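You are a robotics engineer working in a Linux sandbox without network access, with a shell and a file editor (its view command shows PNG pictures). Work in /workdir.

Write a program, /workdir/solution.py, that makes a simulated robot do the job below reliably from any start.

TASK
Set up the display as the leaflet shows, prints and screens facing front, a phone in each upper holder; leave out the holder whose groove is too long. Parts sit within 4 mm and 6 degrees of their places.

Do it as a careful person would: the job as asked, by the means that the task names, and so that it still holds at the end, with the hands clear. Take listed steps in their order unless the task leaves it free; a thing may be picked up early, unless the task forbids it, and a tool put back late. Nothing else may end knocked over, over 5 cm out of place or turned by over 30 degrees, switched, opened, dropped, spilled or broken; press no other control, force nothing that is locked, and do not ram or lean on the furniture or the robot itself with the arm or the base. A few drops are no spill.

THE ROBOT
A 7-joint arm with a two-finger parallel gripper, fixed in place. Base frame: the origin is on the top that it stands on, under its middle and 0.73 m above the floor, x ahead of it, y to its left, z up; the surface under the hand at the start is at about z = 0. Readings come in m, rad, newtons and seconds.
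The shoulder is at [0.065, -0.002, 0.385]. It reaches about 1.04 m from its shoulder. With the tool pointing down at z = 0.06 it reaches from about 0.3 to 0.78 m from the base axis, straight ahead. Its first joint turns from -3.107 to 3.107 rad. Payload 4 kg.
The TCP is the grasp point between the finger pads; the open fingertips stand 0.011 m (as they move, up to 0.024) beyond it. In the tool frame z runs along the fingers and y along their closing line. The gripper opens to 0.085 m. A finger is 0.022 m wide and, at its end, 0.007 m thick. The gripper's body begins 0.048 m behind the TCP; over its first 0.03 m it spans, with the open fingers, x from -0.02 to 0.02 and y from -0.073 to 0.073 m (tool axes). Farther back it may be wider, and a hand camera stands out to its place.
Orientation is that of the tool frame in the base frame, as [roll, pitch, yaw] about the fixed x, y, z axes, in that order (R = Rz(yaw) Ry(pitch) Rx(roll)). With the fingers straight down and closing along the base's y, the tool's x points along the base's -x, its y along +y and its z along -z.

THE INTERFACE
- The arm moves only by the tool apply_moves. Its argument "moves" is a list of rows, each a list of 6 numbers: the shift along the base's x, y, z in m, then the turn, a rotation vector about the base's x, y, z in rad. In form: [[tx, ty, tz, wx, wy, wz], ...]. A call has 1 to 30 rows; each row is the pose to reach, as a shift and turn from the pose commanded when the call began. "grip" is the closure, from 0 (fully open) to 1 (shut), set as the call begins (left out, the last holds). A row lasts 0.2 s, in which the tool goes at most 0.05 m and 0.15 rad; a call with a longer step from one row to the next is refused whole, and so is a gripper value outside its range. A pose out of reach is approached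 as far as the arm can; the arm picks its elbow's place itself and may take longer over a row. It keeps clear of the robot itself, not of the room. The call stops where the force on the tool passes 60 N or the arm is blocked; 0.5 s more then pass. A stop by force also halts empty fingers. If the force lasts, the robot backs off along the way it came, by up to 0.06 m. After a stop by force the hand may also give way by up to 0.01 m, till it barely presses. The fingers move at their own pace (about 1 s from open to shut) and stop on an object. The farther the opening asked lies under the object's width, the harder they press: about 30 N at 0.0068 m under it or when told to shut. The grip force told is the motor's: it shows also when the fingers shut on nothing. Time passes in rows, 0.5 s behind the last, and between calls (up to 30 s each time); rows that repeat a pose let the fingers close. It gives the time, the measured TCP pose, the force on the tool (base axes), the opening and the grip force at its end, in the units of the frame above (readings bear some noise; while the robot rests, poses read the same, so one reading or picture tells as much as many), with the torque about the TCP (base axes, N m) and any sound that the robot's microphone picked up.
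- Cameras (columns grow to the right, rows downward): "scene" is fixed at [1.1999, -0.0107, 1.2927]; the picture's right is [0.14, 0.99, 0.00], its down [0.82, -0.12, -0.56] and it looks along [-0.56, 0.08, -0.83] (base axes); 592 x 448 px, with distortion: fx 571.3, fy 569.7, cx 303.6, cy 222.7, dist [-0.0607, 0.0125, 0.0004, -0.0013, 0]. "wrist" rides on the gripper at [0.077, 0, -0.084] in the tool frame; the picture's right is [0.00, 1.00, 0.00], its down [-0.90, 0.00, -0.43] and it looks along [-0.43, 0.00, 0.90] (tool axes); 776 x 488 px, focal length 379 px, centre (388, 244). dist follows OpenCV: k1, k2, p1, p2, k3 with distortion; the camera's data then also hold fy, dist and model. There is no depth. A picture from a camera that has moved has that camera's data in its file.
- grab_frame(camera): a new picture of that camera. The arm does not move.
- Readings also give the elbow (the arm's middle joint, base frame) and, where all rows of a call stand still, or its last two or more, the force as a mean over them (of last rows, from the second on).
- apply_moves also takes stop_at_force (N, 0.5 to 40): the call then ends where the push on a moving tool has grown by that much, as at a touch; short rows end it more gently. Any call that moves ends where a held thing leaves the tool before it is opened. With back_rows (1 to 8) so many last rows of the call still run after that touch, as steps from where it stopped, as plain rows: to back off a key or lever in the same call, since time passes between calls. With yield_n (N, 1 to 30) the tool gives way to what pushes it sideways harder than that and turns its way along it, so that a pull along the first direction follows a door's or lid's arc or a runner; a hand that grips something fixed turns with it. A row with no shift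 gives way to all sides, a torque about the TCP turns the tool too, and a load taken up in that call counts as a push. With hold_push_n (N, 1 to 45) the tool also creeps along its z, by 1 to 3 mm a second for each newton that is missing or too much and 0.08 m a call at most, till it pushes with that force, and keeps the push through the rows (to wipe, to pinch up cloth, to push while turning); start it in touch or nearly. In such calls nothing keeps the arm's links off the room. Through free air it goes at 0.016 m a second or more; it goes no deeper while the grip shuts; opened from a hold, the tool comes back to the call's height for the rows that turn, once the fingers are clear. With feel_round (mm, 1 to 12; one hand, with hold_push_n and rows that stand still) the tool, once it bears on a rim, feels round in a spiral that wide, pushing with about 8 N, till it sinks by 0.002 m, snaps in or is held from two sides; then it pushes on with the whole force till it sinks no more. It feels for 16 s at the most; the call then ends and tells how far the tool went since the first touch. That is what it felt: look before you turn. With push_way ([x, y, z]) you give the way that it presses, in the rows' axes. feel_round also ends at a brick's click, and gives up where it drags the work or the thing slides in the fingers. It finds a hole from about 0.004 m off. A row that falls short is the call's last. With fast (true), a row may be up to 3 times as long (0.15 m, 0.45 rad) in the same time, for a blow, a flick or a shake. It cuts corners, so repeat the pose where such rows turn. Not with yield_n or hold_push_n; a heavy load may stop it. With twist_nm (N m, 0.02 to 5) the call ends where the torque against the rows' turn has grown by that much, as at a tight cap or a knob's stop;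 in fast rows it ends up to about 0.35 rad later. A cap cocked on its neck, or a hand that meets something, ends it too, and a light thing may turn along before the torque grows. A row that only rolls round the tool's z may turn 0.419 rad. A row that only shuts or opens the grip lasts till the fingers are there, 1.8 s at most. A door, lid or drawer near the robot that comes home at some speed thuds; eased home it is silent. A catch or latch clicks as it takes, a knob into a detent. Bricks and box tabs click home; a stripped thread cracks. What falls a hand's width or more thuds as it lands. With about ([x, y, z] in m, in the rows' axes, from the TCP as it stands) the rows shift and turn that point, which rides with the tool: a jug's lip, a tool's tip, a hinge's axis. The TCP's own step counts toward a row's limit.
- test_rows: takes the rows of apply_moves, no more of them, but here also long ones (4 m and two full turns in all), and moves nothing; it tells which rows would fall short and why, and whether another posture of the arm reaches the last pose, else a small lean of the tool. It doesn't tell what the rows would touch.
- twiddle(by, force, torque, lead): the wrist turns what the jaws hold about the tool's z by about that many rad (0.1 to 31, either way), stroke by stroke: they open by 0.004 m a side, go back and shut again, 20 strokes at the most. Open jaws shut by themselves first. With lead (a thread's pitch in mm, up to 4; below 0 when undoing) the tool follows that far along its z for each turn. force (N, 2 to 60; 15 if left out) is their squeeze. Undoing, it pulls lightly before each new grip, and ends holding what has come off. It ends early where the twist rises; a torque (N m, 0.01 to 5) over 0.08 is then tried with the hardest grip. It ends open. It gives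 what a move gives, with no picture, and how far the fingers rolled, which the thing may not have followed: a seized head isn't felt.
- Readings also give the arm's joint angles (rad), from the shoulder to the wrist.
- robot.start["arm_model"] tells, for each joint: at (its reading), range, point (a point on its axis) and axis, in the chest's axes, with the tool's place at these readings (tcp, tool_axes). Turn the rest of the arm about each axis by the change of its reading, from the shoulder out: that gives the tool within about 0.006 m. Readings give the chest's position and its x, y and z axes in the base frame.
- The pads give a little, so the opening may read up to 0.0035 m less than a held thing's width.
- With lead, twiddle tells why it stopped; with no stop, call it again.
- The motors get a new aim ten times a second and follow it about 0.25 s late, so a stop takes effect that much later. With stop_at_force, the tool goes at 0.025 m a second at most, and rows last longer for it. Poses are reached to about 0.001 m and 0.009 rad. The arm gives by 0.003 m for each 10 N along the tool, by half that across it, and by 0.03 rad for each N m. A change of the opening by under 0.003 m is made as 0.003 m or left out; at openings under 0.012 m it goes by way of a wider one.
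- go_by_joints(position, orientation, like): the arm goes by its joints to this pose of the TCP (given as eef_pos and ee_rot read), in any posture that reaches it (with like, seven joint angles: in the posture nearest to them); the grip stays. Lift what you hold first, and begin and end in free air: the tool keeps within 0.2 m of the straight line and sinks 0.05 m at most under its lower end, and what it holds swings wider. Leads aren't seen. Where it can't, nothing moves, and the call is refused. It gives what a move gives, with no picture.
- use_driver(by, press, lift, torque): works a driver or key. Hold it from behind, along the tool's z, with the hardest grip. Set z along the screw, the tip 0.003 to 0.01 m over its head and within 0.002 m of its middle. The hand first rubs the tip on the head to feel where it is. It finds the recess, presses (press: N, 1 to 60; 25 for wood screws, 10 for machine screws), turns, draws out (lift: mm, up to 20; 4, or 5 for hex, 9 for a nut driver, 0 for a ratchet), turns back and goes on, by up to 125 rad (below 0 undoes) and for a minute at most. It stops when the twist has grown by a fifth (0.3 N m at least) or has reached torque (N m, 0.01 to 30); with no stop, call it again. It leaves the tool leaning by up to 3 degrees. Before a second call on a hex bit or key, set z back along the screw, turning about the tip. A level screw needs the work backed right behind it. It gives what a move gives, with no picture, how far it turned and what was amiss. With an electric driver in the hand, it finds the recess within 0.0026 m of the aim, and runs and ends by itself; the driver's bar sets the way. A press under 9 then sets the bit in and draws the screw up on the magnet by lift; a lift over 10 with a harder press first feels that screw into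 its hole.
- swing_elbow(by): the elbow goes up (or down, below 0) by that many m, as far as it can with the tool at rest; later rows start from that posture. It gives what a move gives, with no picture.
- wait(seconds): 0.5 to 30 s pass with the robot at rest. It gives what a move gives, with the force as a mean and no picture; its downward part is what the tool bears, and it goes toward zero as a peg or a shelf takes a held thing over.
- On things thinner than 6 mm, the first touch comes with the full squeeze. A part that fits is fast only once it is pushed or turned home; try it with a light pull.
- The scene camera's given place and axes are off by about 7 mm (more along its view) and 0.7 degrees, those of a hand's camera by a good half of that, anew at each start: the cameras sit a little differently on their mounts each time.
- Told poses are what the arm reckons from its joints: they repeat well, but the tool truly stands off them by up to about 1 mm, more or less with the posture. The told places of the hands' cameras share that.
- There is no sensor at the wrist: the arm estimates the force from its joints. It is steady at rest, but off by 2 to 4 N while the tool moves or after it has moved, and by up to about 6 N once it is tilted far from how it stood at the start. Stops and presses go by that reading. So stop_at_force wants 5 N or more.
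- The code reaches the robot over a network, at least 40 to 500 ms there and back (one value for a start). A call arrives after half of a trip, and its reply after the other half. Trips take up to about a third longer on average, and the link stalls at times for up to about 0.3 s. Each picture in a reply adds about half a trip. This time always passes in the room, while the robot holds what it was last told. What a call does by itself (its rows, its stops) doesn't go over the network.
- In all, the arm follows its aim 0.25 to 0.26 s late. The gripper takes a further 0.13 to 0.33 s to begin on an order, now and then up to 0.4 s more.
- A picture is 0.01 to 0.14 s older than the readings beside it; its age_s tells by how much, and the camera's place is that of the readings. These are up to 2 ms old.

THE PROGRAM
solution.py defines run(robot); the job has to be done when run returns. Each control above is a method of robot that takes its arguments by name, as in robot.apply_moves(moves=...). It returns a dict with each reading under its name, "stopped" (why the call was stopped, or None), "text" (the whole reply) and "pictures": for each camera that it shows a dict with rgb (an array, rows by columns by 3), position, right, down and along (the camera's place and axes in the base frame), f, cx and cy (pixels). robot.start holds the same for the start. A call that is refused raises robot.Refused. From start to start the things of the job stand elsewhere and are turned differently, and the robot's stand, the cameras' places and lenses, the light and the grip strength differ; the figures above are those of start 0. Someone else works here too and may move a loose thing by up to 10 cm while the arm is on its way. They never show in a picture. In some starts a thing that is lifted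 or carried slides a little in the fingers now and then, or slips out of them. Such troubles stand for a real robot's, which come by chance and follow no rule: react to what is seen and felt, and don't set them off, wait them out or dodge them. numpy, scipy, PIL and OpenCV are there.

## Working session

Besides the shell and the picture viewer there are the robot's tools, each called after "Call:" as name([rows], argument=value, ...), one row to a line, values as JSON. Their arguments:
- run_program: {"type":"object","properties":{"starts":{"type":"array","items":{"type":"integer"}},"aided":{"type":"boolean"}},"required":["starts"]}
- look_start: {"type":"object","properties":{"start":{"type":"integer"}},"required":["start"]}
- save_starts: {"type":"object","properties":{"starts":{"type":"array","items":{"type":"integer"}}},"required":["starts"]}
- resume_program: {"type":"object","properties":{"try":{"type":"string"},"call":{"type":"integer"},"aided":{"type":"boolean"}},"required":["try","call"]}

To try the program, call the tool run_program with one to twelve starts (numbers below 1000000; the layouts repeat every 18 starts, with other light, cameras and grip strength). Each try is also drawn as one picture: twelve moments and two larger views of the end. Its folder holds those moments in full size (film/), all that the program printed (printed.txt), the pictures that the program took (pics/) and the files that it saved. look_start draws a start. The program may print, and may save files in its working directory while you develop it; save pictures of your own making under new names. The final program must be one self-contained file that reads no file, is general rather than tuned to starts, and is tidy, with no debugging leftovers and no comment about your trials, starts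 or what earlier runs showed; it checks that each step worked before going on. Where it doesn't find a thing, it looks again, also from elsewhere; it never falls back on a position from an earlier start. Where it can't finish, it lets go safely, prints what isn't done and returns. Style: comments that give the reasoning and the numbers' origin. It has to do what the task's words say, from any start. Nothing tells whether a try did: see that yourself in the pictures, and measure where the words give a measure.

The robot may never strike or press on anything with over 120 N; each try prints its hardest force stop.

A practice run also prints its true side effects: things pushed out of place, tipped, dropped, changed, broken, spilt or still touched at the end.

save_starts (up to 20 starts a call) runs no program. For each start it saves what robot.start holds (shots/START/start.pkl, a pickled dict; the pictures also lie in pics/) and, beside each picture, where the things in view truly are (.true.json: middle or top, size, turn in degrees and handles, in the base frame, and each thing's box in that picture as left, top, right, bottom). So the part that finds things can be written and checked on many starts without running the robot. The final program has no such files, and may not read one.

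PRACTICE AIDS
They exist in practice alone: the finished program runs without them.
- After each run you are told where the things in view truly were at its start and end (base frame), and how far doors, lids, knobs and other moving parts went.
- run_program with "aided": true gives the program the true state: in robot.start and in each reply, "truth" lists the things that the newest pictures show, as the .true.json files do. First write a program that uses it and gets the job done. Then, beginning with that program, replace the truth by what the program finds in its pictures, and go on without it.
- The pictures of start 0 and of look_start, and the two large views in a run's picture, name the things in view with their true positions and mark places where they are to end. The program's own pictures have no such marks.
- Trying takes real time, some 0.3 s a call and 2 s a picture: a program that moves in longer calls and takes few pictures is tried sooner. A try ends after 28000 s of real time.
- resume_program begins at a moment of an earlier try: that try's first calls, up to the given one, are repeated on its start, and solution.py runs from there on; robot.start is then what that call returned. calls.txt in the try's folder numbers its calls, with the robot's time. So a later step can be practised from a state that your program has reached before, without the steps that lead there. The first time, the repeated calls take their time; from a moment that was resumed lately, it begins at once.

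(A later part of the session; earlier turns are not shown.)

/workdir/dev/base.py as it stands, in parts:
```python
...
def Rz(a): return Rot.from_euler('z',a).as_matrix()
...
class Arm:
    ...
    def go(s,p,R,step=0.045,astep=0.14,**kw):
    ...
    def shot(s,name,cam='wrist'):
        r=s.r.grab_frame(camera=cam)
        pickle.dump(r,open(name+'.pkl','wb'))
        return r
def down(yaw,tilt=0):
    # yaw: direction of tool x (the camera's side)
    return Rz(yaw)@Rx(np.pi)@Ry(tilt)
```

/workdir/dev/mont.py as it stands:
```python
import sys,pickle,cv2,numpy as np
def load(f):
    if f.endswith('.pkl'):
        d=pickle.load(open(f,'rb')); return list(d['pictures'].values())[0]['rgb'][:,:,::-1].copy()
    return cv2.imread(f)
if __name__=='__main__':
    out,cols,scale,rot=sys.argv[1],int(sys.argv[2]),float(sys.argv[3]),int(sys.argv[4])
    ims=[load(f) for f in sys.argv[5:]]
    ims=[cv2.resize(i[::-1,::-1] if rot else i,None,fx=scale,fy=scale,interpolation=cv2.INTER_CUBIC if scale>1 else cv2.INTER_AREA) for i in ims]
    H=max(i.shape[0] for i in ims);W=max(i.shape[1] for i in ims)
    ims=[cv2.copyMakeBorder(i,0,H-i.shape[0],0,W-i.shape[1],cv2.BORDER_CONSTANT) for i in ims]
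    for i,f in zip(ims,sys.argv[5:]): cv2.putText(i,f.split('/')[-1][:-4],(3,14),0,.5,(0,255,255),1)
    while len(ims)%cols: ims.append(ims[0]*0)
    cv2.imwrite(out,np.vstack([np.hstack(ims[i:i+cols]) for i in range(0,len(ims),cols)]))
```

View /workdir/pics/l1.png

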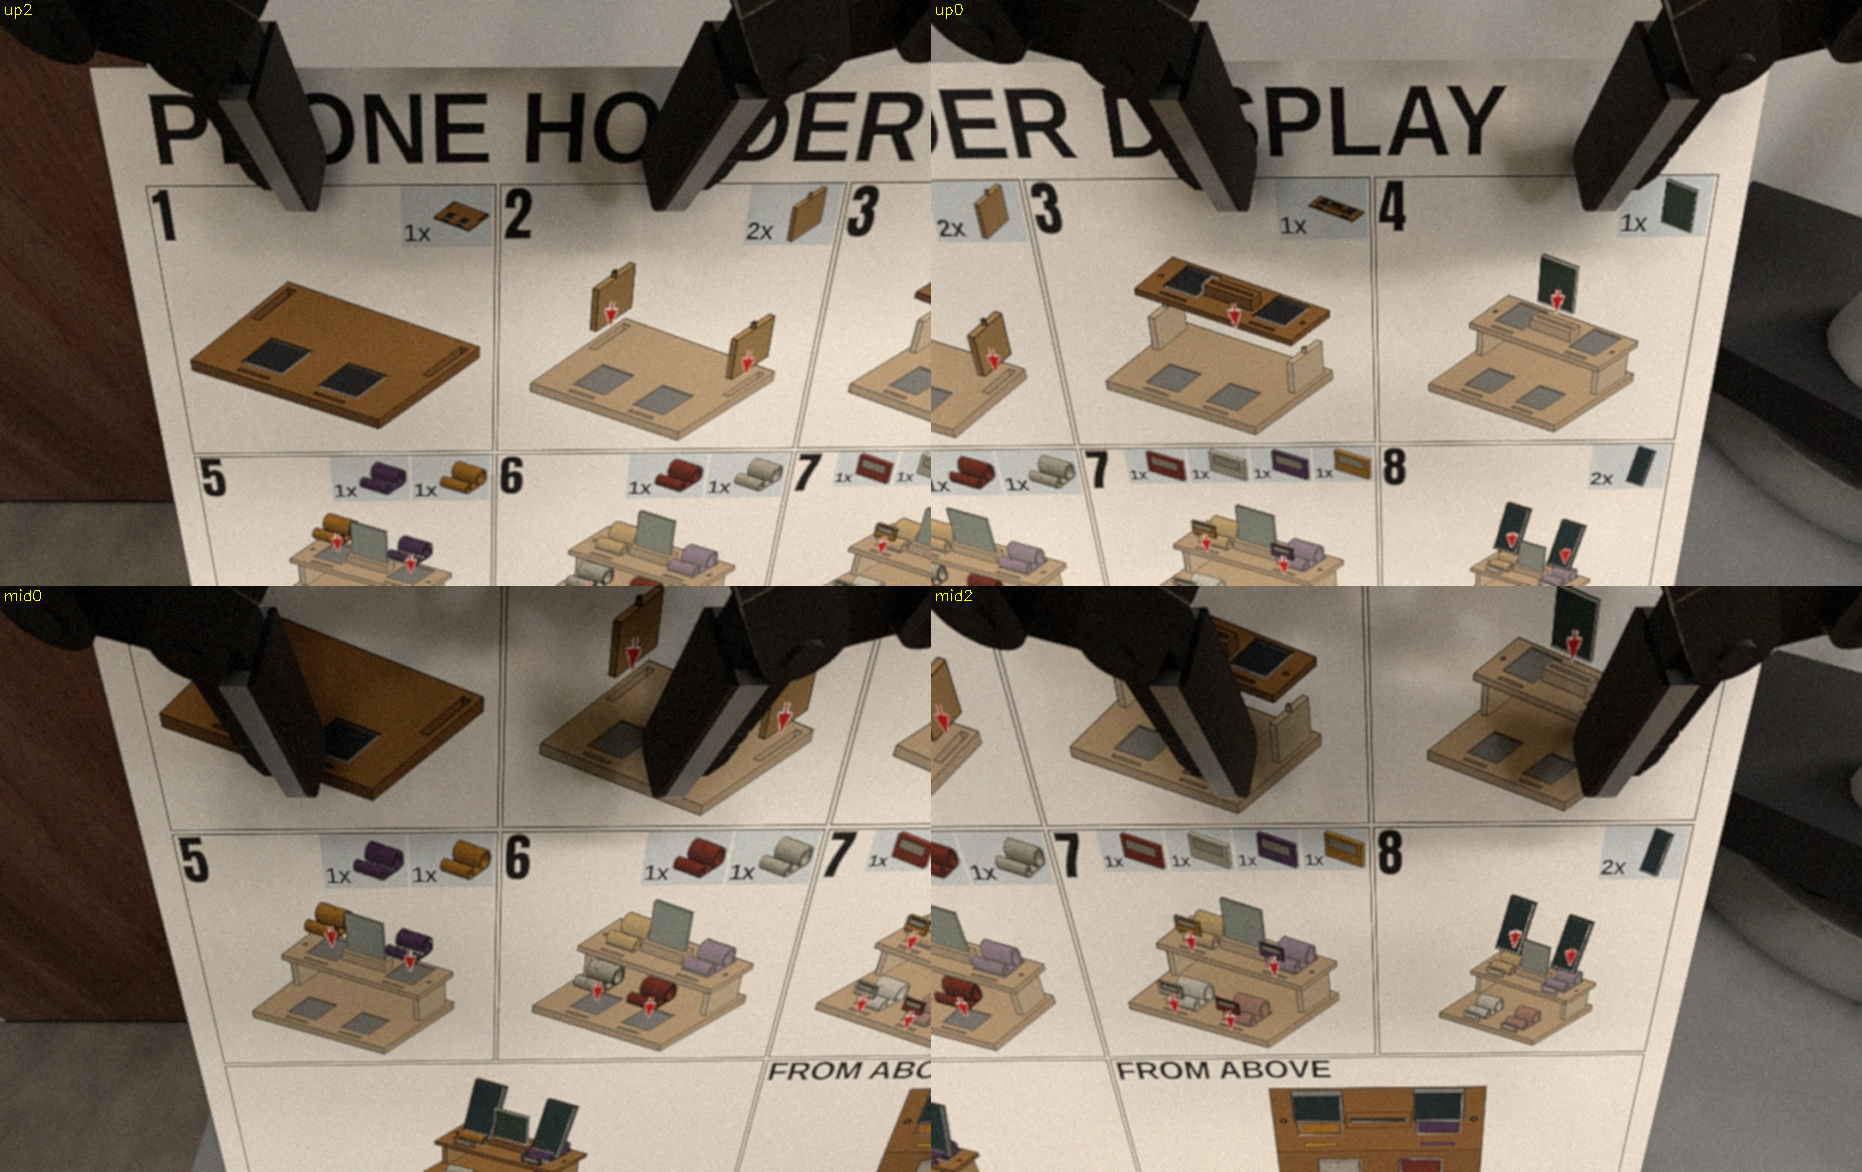

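View /workdir/pics/l2.png

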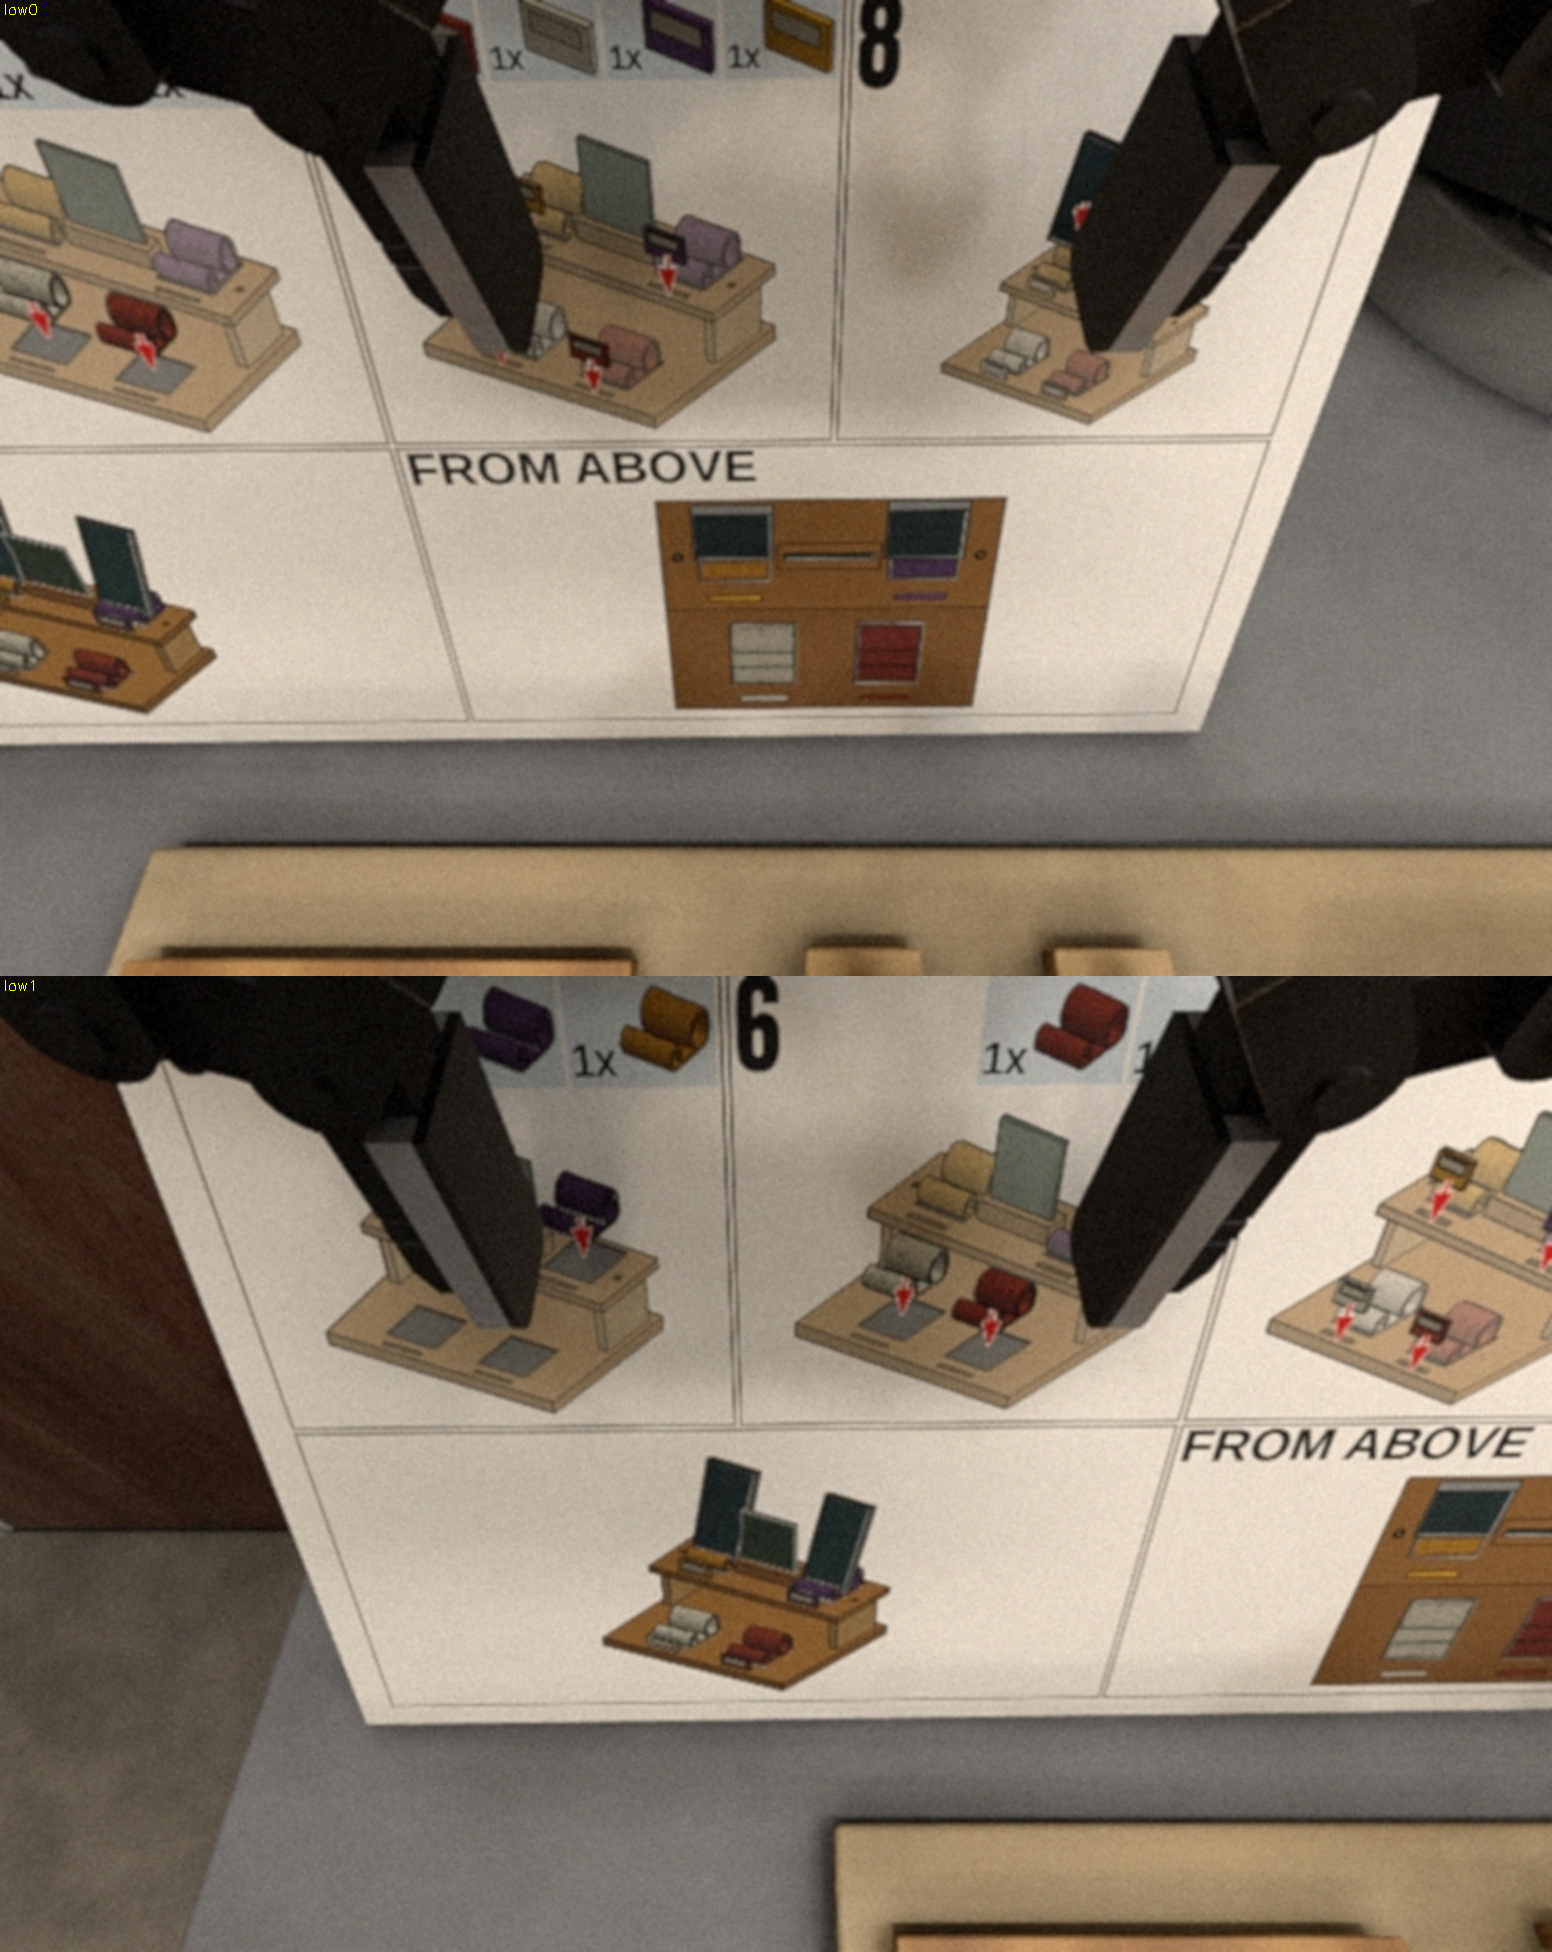

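```bash
cd /workdir && cat > dev/cam.py <<'E'
import numpy as np, cv2, pickle, json
def proj(pic,P):
    P=np.asarray(P,float); d=P-np.asarray(pic['position'])
    x=d@np.asarray(pic['right']);y=d@np.asarray(pic['down']);z=d@np.asarray(pic['along'])
    x=x/z;y=y/z
    if pic.get('dist') is not None:
        k1,k2,p1,p2,k3=pic['dist'];r=x*x+y*y;g=1+k1*r+k2*r*r+k3*r**3
        x,y=x*g+2*p1*x*y+p2*(r+2*x*x),y*g+p1*(r+2*y*y)+2*p2*x*y
    return np.stack([pic['f']*x+pic['cx'],pic.get('fy',pic['f'])*y+pic['cy']],-1)
def kit(s):
    t=json.load(open(f'/workdir/shots/{s%18}/pics/000_scene.true.json'))['things']
    g=[x for x in t if x['name']=='green sign'][0]; a=np.radians(g['yaw'])
    K=np.array([[np.cos(a),-np.sin(a),0],[np.sin(a),np.cos(a),0],[0,0,1]])
    c=np.array(g['centre'])-K@[-.2275,-.015,0]; r=K.T@-c
    r=np.array([np.round((r[0]-.025)/.05)*.05+.025,np.round((r[1]-.292)/.05)*.05+.292,0])
    return -K@r,K
def warp(pic,o,ex,ey,W,H,res):
    u,v=np.meshgrid(np.arange(W)*res,np.arange(H)*res)
    q=proj(pic,o+u[...,None]*ex+v[...,None]*ey).astype(np.float32)
    return cv2.remap(pic['rgb'][:,:,::-1].copy(),q[...,0],q[...,1],cv2.INTER_CUBIC)
def pk(f): return list(pickle.load(open(f,'rb'))['pictures'].values())[0]
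E
python3 - <<'E'
import sys; sys.path.insert(0,'dev')
from cam import *
ims=[]
for s in range(18):
    o,K=kit(s); p=pickle.load(open(f'shots/{s}/start.pkl','rb'))['pictures']['scene']
    ims.append(warp(p,o+K@[-.62,.184+.192*.9,.265*.9],K[:,0],K@np.array([0,-.587,-.81]),400,260,.00135))
cv2.imwrite('pics/l3.png',np.vstack([np.hstack(ims[i:i+3]) for i in range(0,18,3)]))
E
cat dev/base.py > solution.py; cat >> solution.py <<'E'
def run(robot):
    a=Arm(robot)
    K=Rz(np.radians(135)); o=np.array([.33,.224,0])
    P=lambda x,y,z:o+K@np.array([x,y,z])
    Y=lambda d,t=0:down(np.radians(135+d),np.radians(t))
    def look(name,target,dist,d,t):
        R=Y(d,t); al=R@np.array([-.43,0,.903]); c=P(*target)-dist*al
        a.go(c-R@np.array([.077,0,-.084]),R); a.shot(name)
    up=lambda d:a.go([a.p[0],a.p[1],.3],Y(d))
    up(45)
    look('hold_top',(.3,-.08,.03),.25,90,25)
    look('hold_90',(.3,-.1,.03),.25,90,0)
    look('hold_0',(.3,-.1,.03),.25,0,0)
    look('ph_0',(.25,.09,.05),.28,0,0)
    up(0)
    look('plinth_90',(0,-.02,.03),.27,90,0)
    look('plinth_top',(0,0,.03),.27,90,25)
    look('tile_90',(-.23,-.13,.03),.22,90,10)
    look('riser_90',(-.23,.05,.05),.24,90,0)
    look('shelf_top',(-.368,-.02,.03),.25,0,25)
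    look('shelf_0',(-.368,-.02,.03),.25,0,0)
    look('riser_0',(-.23,.04,.05),.22,0,-15)
    look('tile_0',(-.23,-.12,.03),.17,0,0)
    look('tile_m90',(-.23,-.12,.03),.19,-90,-15)
    look('sign_m90',(-.23,-.02,.06),.2,-90,-15)
    up(-90)
    a.go(P(.3,-.1,.3),Y(-45))
    look('ph_m90',(.3,.06,.06),.26,-60,-5)
    look('hold_m90',(.3,-.1,.03),.22,-60,0)
    up(0)
    look('hold_side',(.39,-.07,.03),.17,0,-35)
    up(0)
E
```

```text
(no output)
```

Call:
run_program(starts=[0])

```text
start 0: the program ran to its end; ended at 51 s after 40 calls; force stops 0; side effects: none; picture: runs/005_start0/film.png
truly, at the start (base frame, m): display riser middle [0.454, -0.013, 0.057], turned 135.0 degrees; display riser middle [0.413, 0.028, 0.057], turned 135.0 degrees; display shelf middle [0.605, -0.022, 0.029], turned -135.0 degrees; green sign middle [0.502, 0.074, 0.062], turned 135.0 degrees; dummy phone middle [0.093, 0.327, 0.085], turned 135.0 degrees; yellow phone holder middle [0.194, 0.385, 0.033], turned 45.0 degrees; yellow name tile middle [0.626, 0.141, 0.027], turned 135.0 degrees; dummy phone middle [0.012, 0.408, 0.085], turned 135.0 degrees; purple phone holder middle [0.208, 0.527, 0.033], turned 45.0 degrees; purple name tile middle [0.573, 0.194, 0.027], turned 135.0 degrees; white phone holder middle [0.272, 0.463, 0.033], turned 45.0 degrees; white name tile middle [0.583, 0.099, 0.027], turned 135.0 degrees; red phone holder middle [0.067, 0.513, 0.032], turned 45.0 degrees; red name tile middle [0.53, 0.152, 0.027], turned 135.0 degrees; long yellow phone holder middle [0.142, 0.588, 0.033], turned 45.0 degrees; display plinth middle [0.33, 0.224, 0.021], turned 135.0 degrees
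truly, at the end (base frame, m): display riser middle [0.458, -0.011, 0.057], turned 135.0 degrees; display riser middle [0.417, 0.029, 0.057], turned 135.0 degrees; display shelf middle [0.608, -0.02, 0.029], turned -135.0 degrees; green sign middle [0.508, 0.077, 0.062], turned 135.0 degrees; dummy phone middle [0.096, 0.327, 0.085], turned 135.0 degrees; yellow phone holder middle [0.197, 0.386, 0.033], turned 45.0 degrees; yellow name tile middle [0.629, 0.143, 0.027], turned 135.0 degrees; dummy phone middle [0.014, 0.408, 0.085], turned 135.0 degrees; purple phone holder middle [0.21, 0.527, 0.033], turned 45.0 degrees; purple name tile middle [0.576, 0.196, 0.027], turned 135.0 degrees; white phone holder middle [0.274, 0.464, 0.033], turned 45.0 degrees; white name tile middle [0.587, 0.1, 0.027], turned 135.0 degrees; red phone holder middle [0.069, 0.512, 0.032], turned 45.0 degrees; red name tile middle [0.534, 0.153, 0.027], turned 135.0 degrees; long yellow phone holder middle [0.144, 0.588, 0.033], turned 45.0 degrees
go [0.19  0.419 0.3  ] err [ 0.0002 -0.0001 -0.0001] q [ 1.19  0.42 -0.1   1.69  0.05  1.04  1.83] None []
go [0.197 0.516 0.171] err [ 0.0003 -0.0002  0.0007] q [ 1.08  1.09 -0.32  0.96  0.07  1.51  2.62] None []
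go [0.167 0.485 0.172] err [0.0005 0.0003 0.0004] q [ 1.2   0.73 -0.24  1.64  0.23  0.8   2.38] None []
go [0.167 0.528 0.172] err [ 0.0004 -0.0003 -0.0001] q [ 1.49  0.79  0.21  1.48 -0.19  0.89  1.14] None []
go [0.059 0.368 0.219] err [0.0004 0.0007 0.0001] q [ 1.34  0.43 -0.3   2.03  0.18  0.7   0.6 ] None []
go [0.059 0.368 0.3  ] err [0.0002 0.0012 0.0006] q [ 1.29  0.29 -0.35  1.91  0.12  0.96  0.66] None []
go [0.316 0.21  0.19 ] err [0.001  0.0008 0.0001] q [ 0.29  0.48 -0.52  2.17  0.43  0.59  2.81] None []
go [0.353 0.247 0.191] err [ 0.0009 -0.0004  0.0006] q [ 0.42  0.82 -0.5   1.58  0.34  1.29  2.88] None []
go [0.586 0.155 0.146] err [ 0.0014 -0.0009 -0.0001] q [-0.07  1.14 -0.92  1.22  0.88  1.36  3.06] None []
go [0.439 0.007 0.183] err [-0.0008 -0.0003  0.0002] q [-0.7   0.85 -1.14  2.02  0.98  0.96  2.97] None []
go [ 0.627 -0.045  0.171] err [ 0.0002 -0.0003  0.0004] q [-0.44  1.24 -0.77  0.79  0.41  1.6   2.29] None []
go [ 0.583 -0.001  0.172] err [ 0.0003 -0.0009 -0.0002] q [-0.38  0.87 -0.67  1.52  0.62  0.96  1.87] None []
go [0.431 0.066 0.156] err [-0.0002 -0.0001  0.0003] q [ 0.25  0.55 -0.16  2.2   0.88  0.43  1.16] None []
go [0.58  0.143 0.1  ] err [-0.0019  0.0002 -0.0033] q [-0.    0.99 -0.49  1.48  0.56  0.84  1.67] None []
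go [0.597 0.165 0.113] err [ 0.0009  0.0001 -0.0004] q [ 0.33  1.09 -0.06  1.06  0.17  1.25  0.35] None []
go [0.531 0.099 0.151] err [-0.0002  0.0001  0.0002] q [ 0.25  0.86 -0.06  1.45  0.19  1.08  0.38] None []
go [0.531 0.099 0.3  ] err [ 0.0006 -0.0006  0.0009] q [ 0.1   0.51 -0.15  1.54  0.08  1.1   0.51] None []
go [0.189 0.507 0.3  ] err [ 0.     -0.     -0.0001] q [ 1.07  0.63 -0.44  1.38  0.27  1.18  0.04] None []
go [0.088 0.44  0.207] err [ 0.0001 -0.0007 -0.0005] q [ 1.26  0.64 -0.36  1.72  0.24  0.92 -0.41] None []
go [0.193 0.524 0.145] err [ 0.0011 -0.0004 -0.0008] q [ 1.14  0.86 -0.31  1.48  0.3   0.85 -0.24] None []
go [0.193 0.524 0.3  ] err [0.0007 0.0003 0.0006] q [ 0.98  0.72 -0.64  1.3   0.43  1.26  0.72] None []
go [0.078 0.575 0.089] err [ 0.0001 -0.0001 -0.0002] q [ 1.65  1.43 -0.33  0.52  0.65  1.76  0.5 ] None []
go [0.078 0.575 0.3  ] err [ 0.0002 -0.0002 -0.0006] q [ 1.25  0.8  -0.62  1.14  0.44  1.33  0.53] None []
```

View /workdir/pics/l3.png

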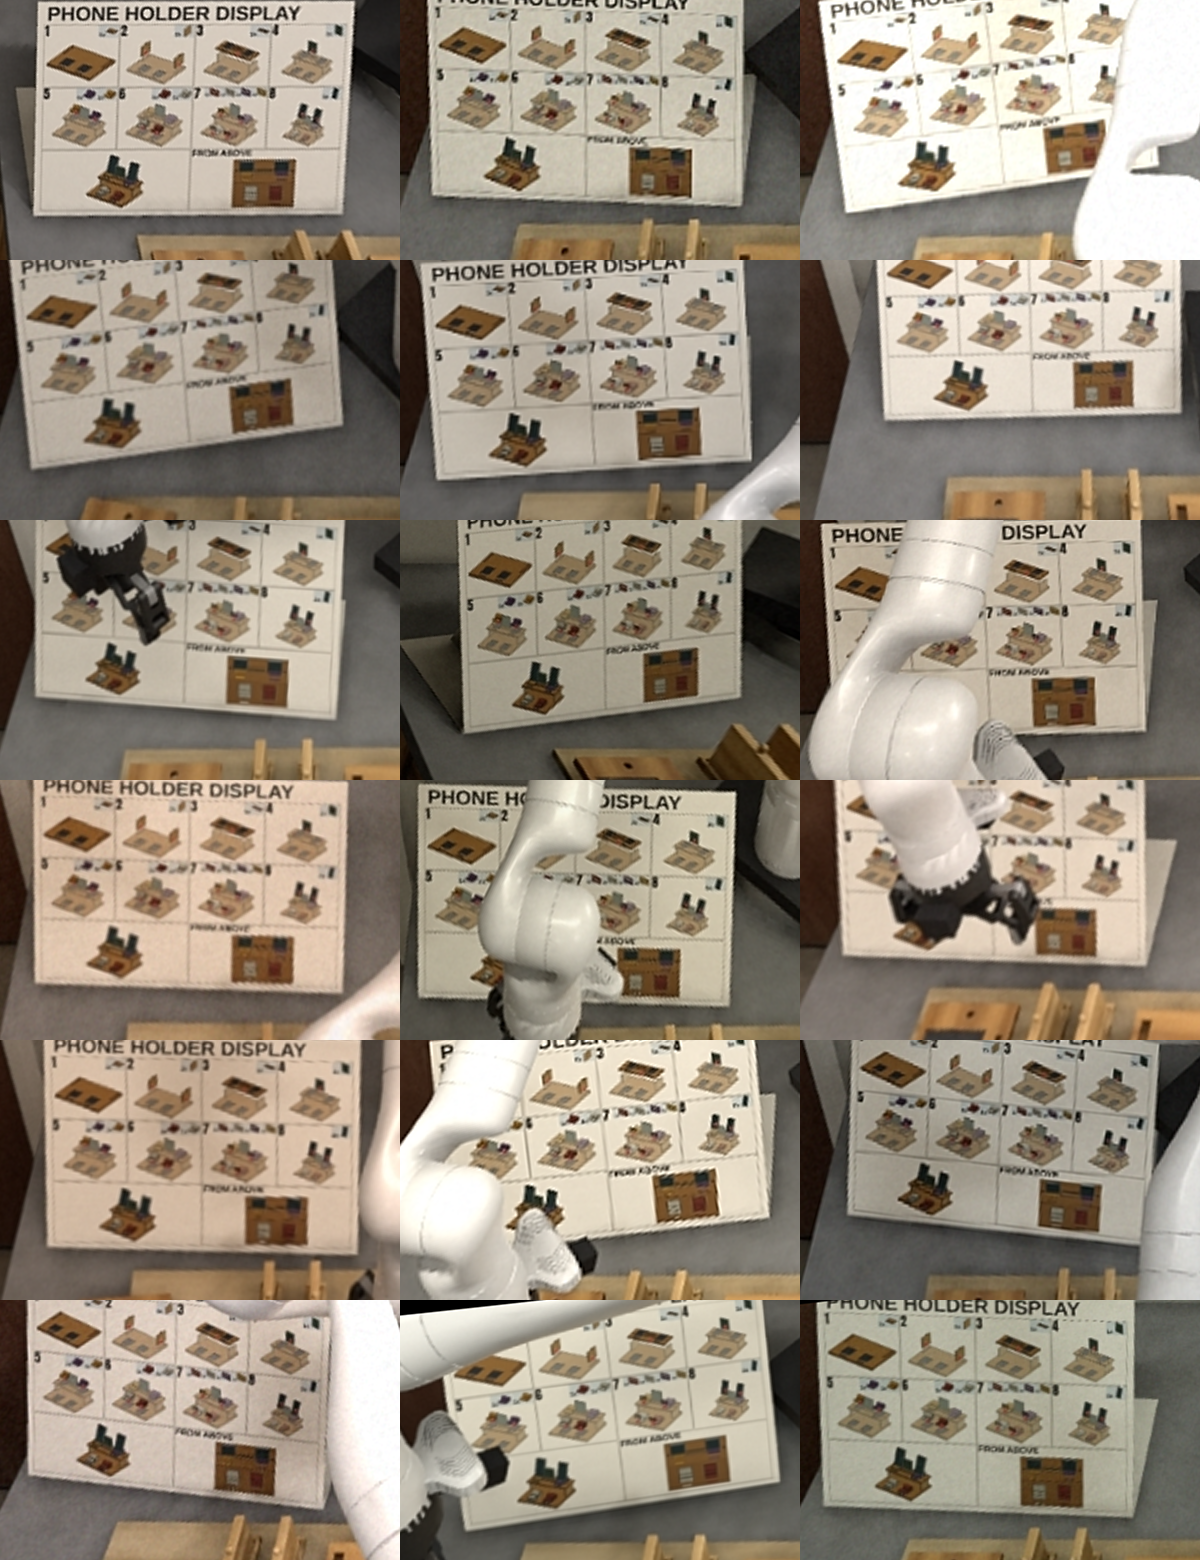

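```bash
cd /workdir && R=runs/005_start0; python3 dev/mont.py pics/m1.png 2 1.2 0 $R/hold_top.pkl $R/hold_0.pkl $R/hold_side.pkl $R/ph_0.pkl $R/ph_m90.pkl $R/plinth_top.pkl;  python3 dev/mont.py pics/m2.png 2 1.2 0 $R/tile_90.pkl $R/riser_90.pkl $R/shelf_top.pkl $R/riser_0.pkl $R/tile_0.pkl $R/sign_m90.pkl
```

```text
(no output)
```

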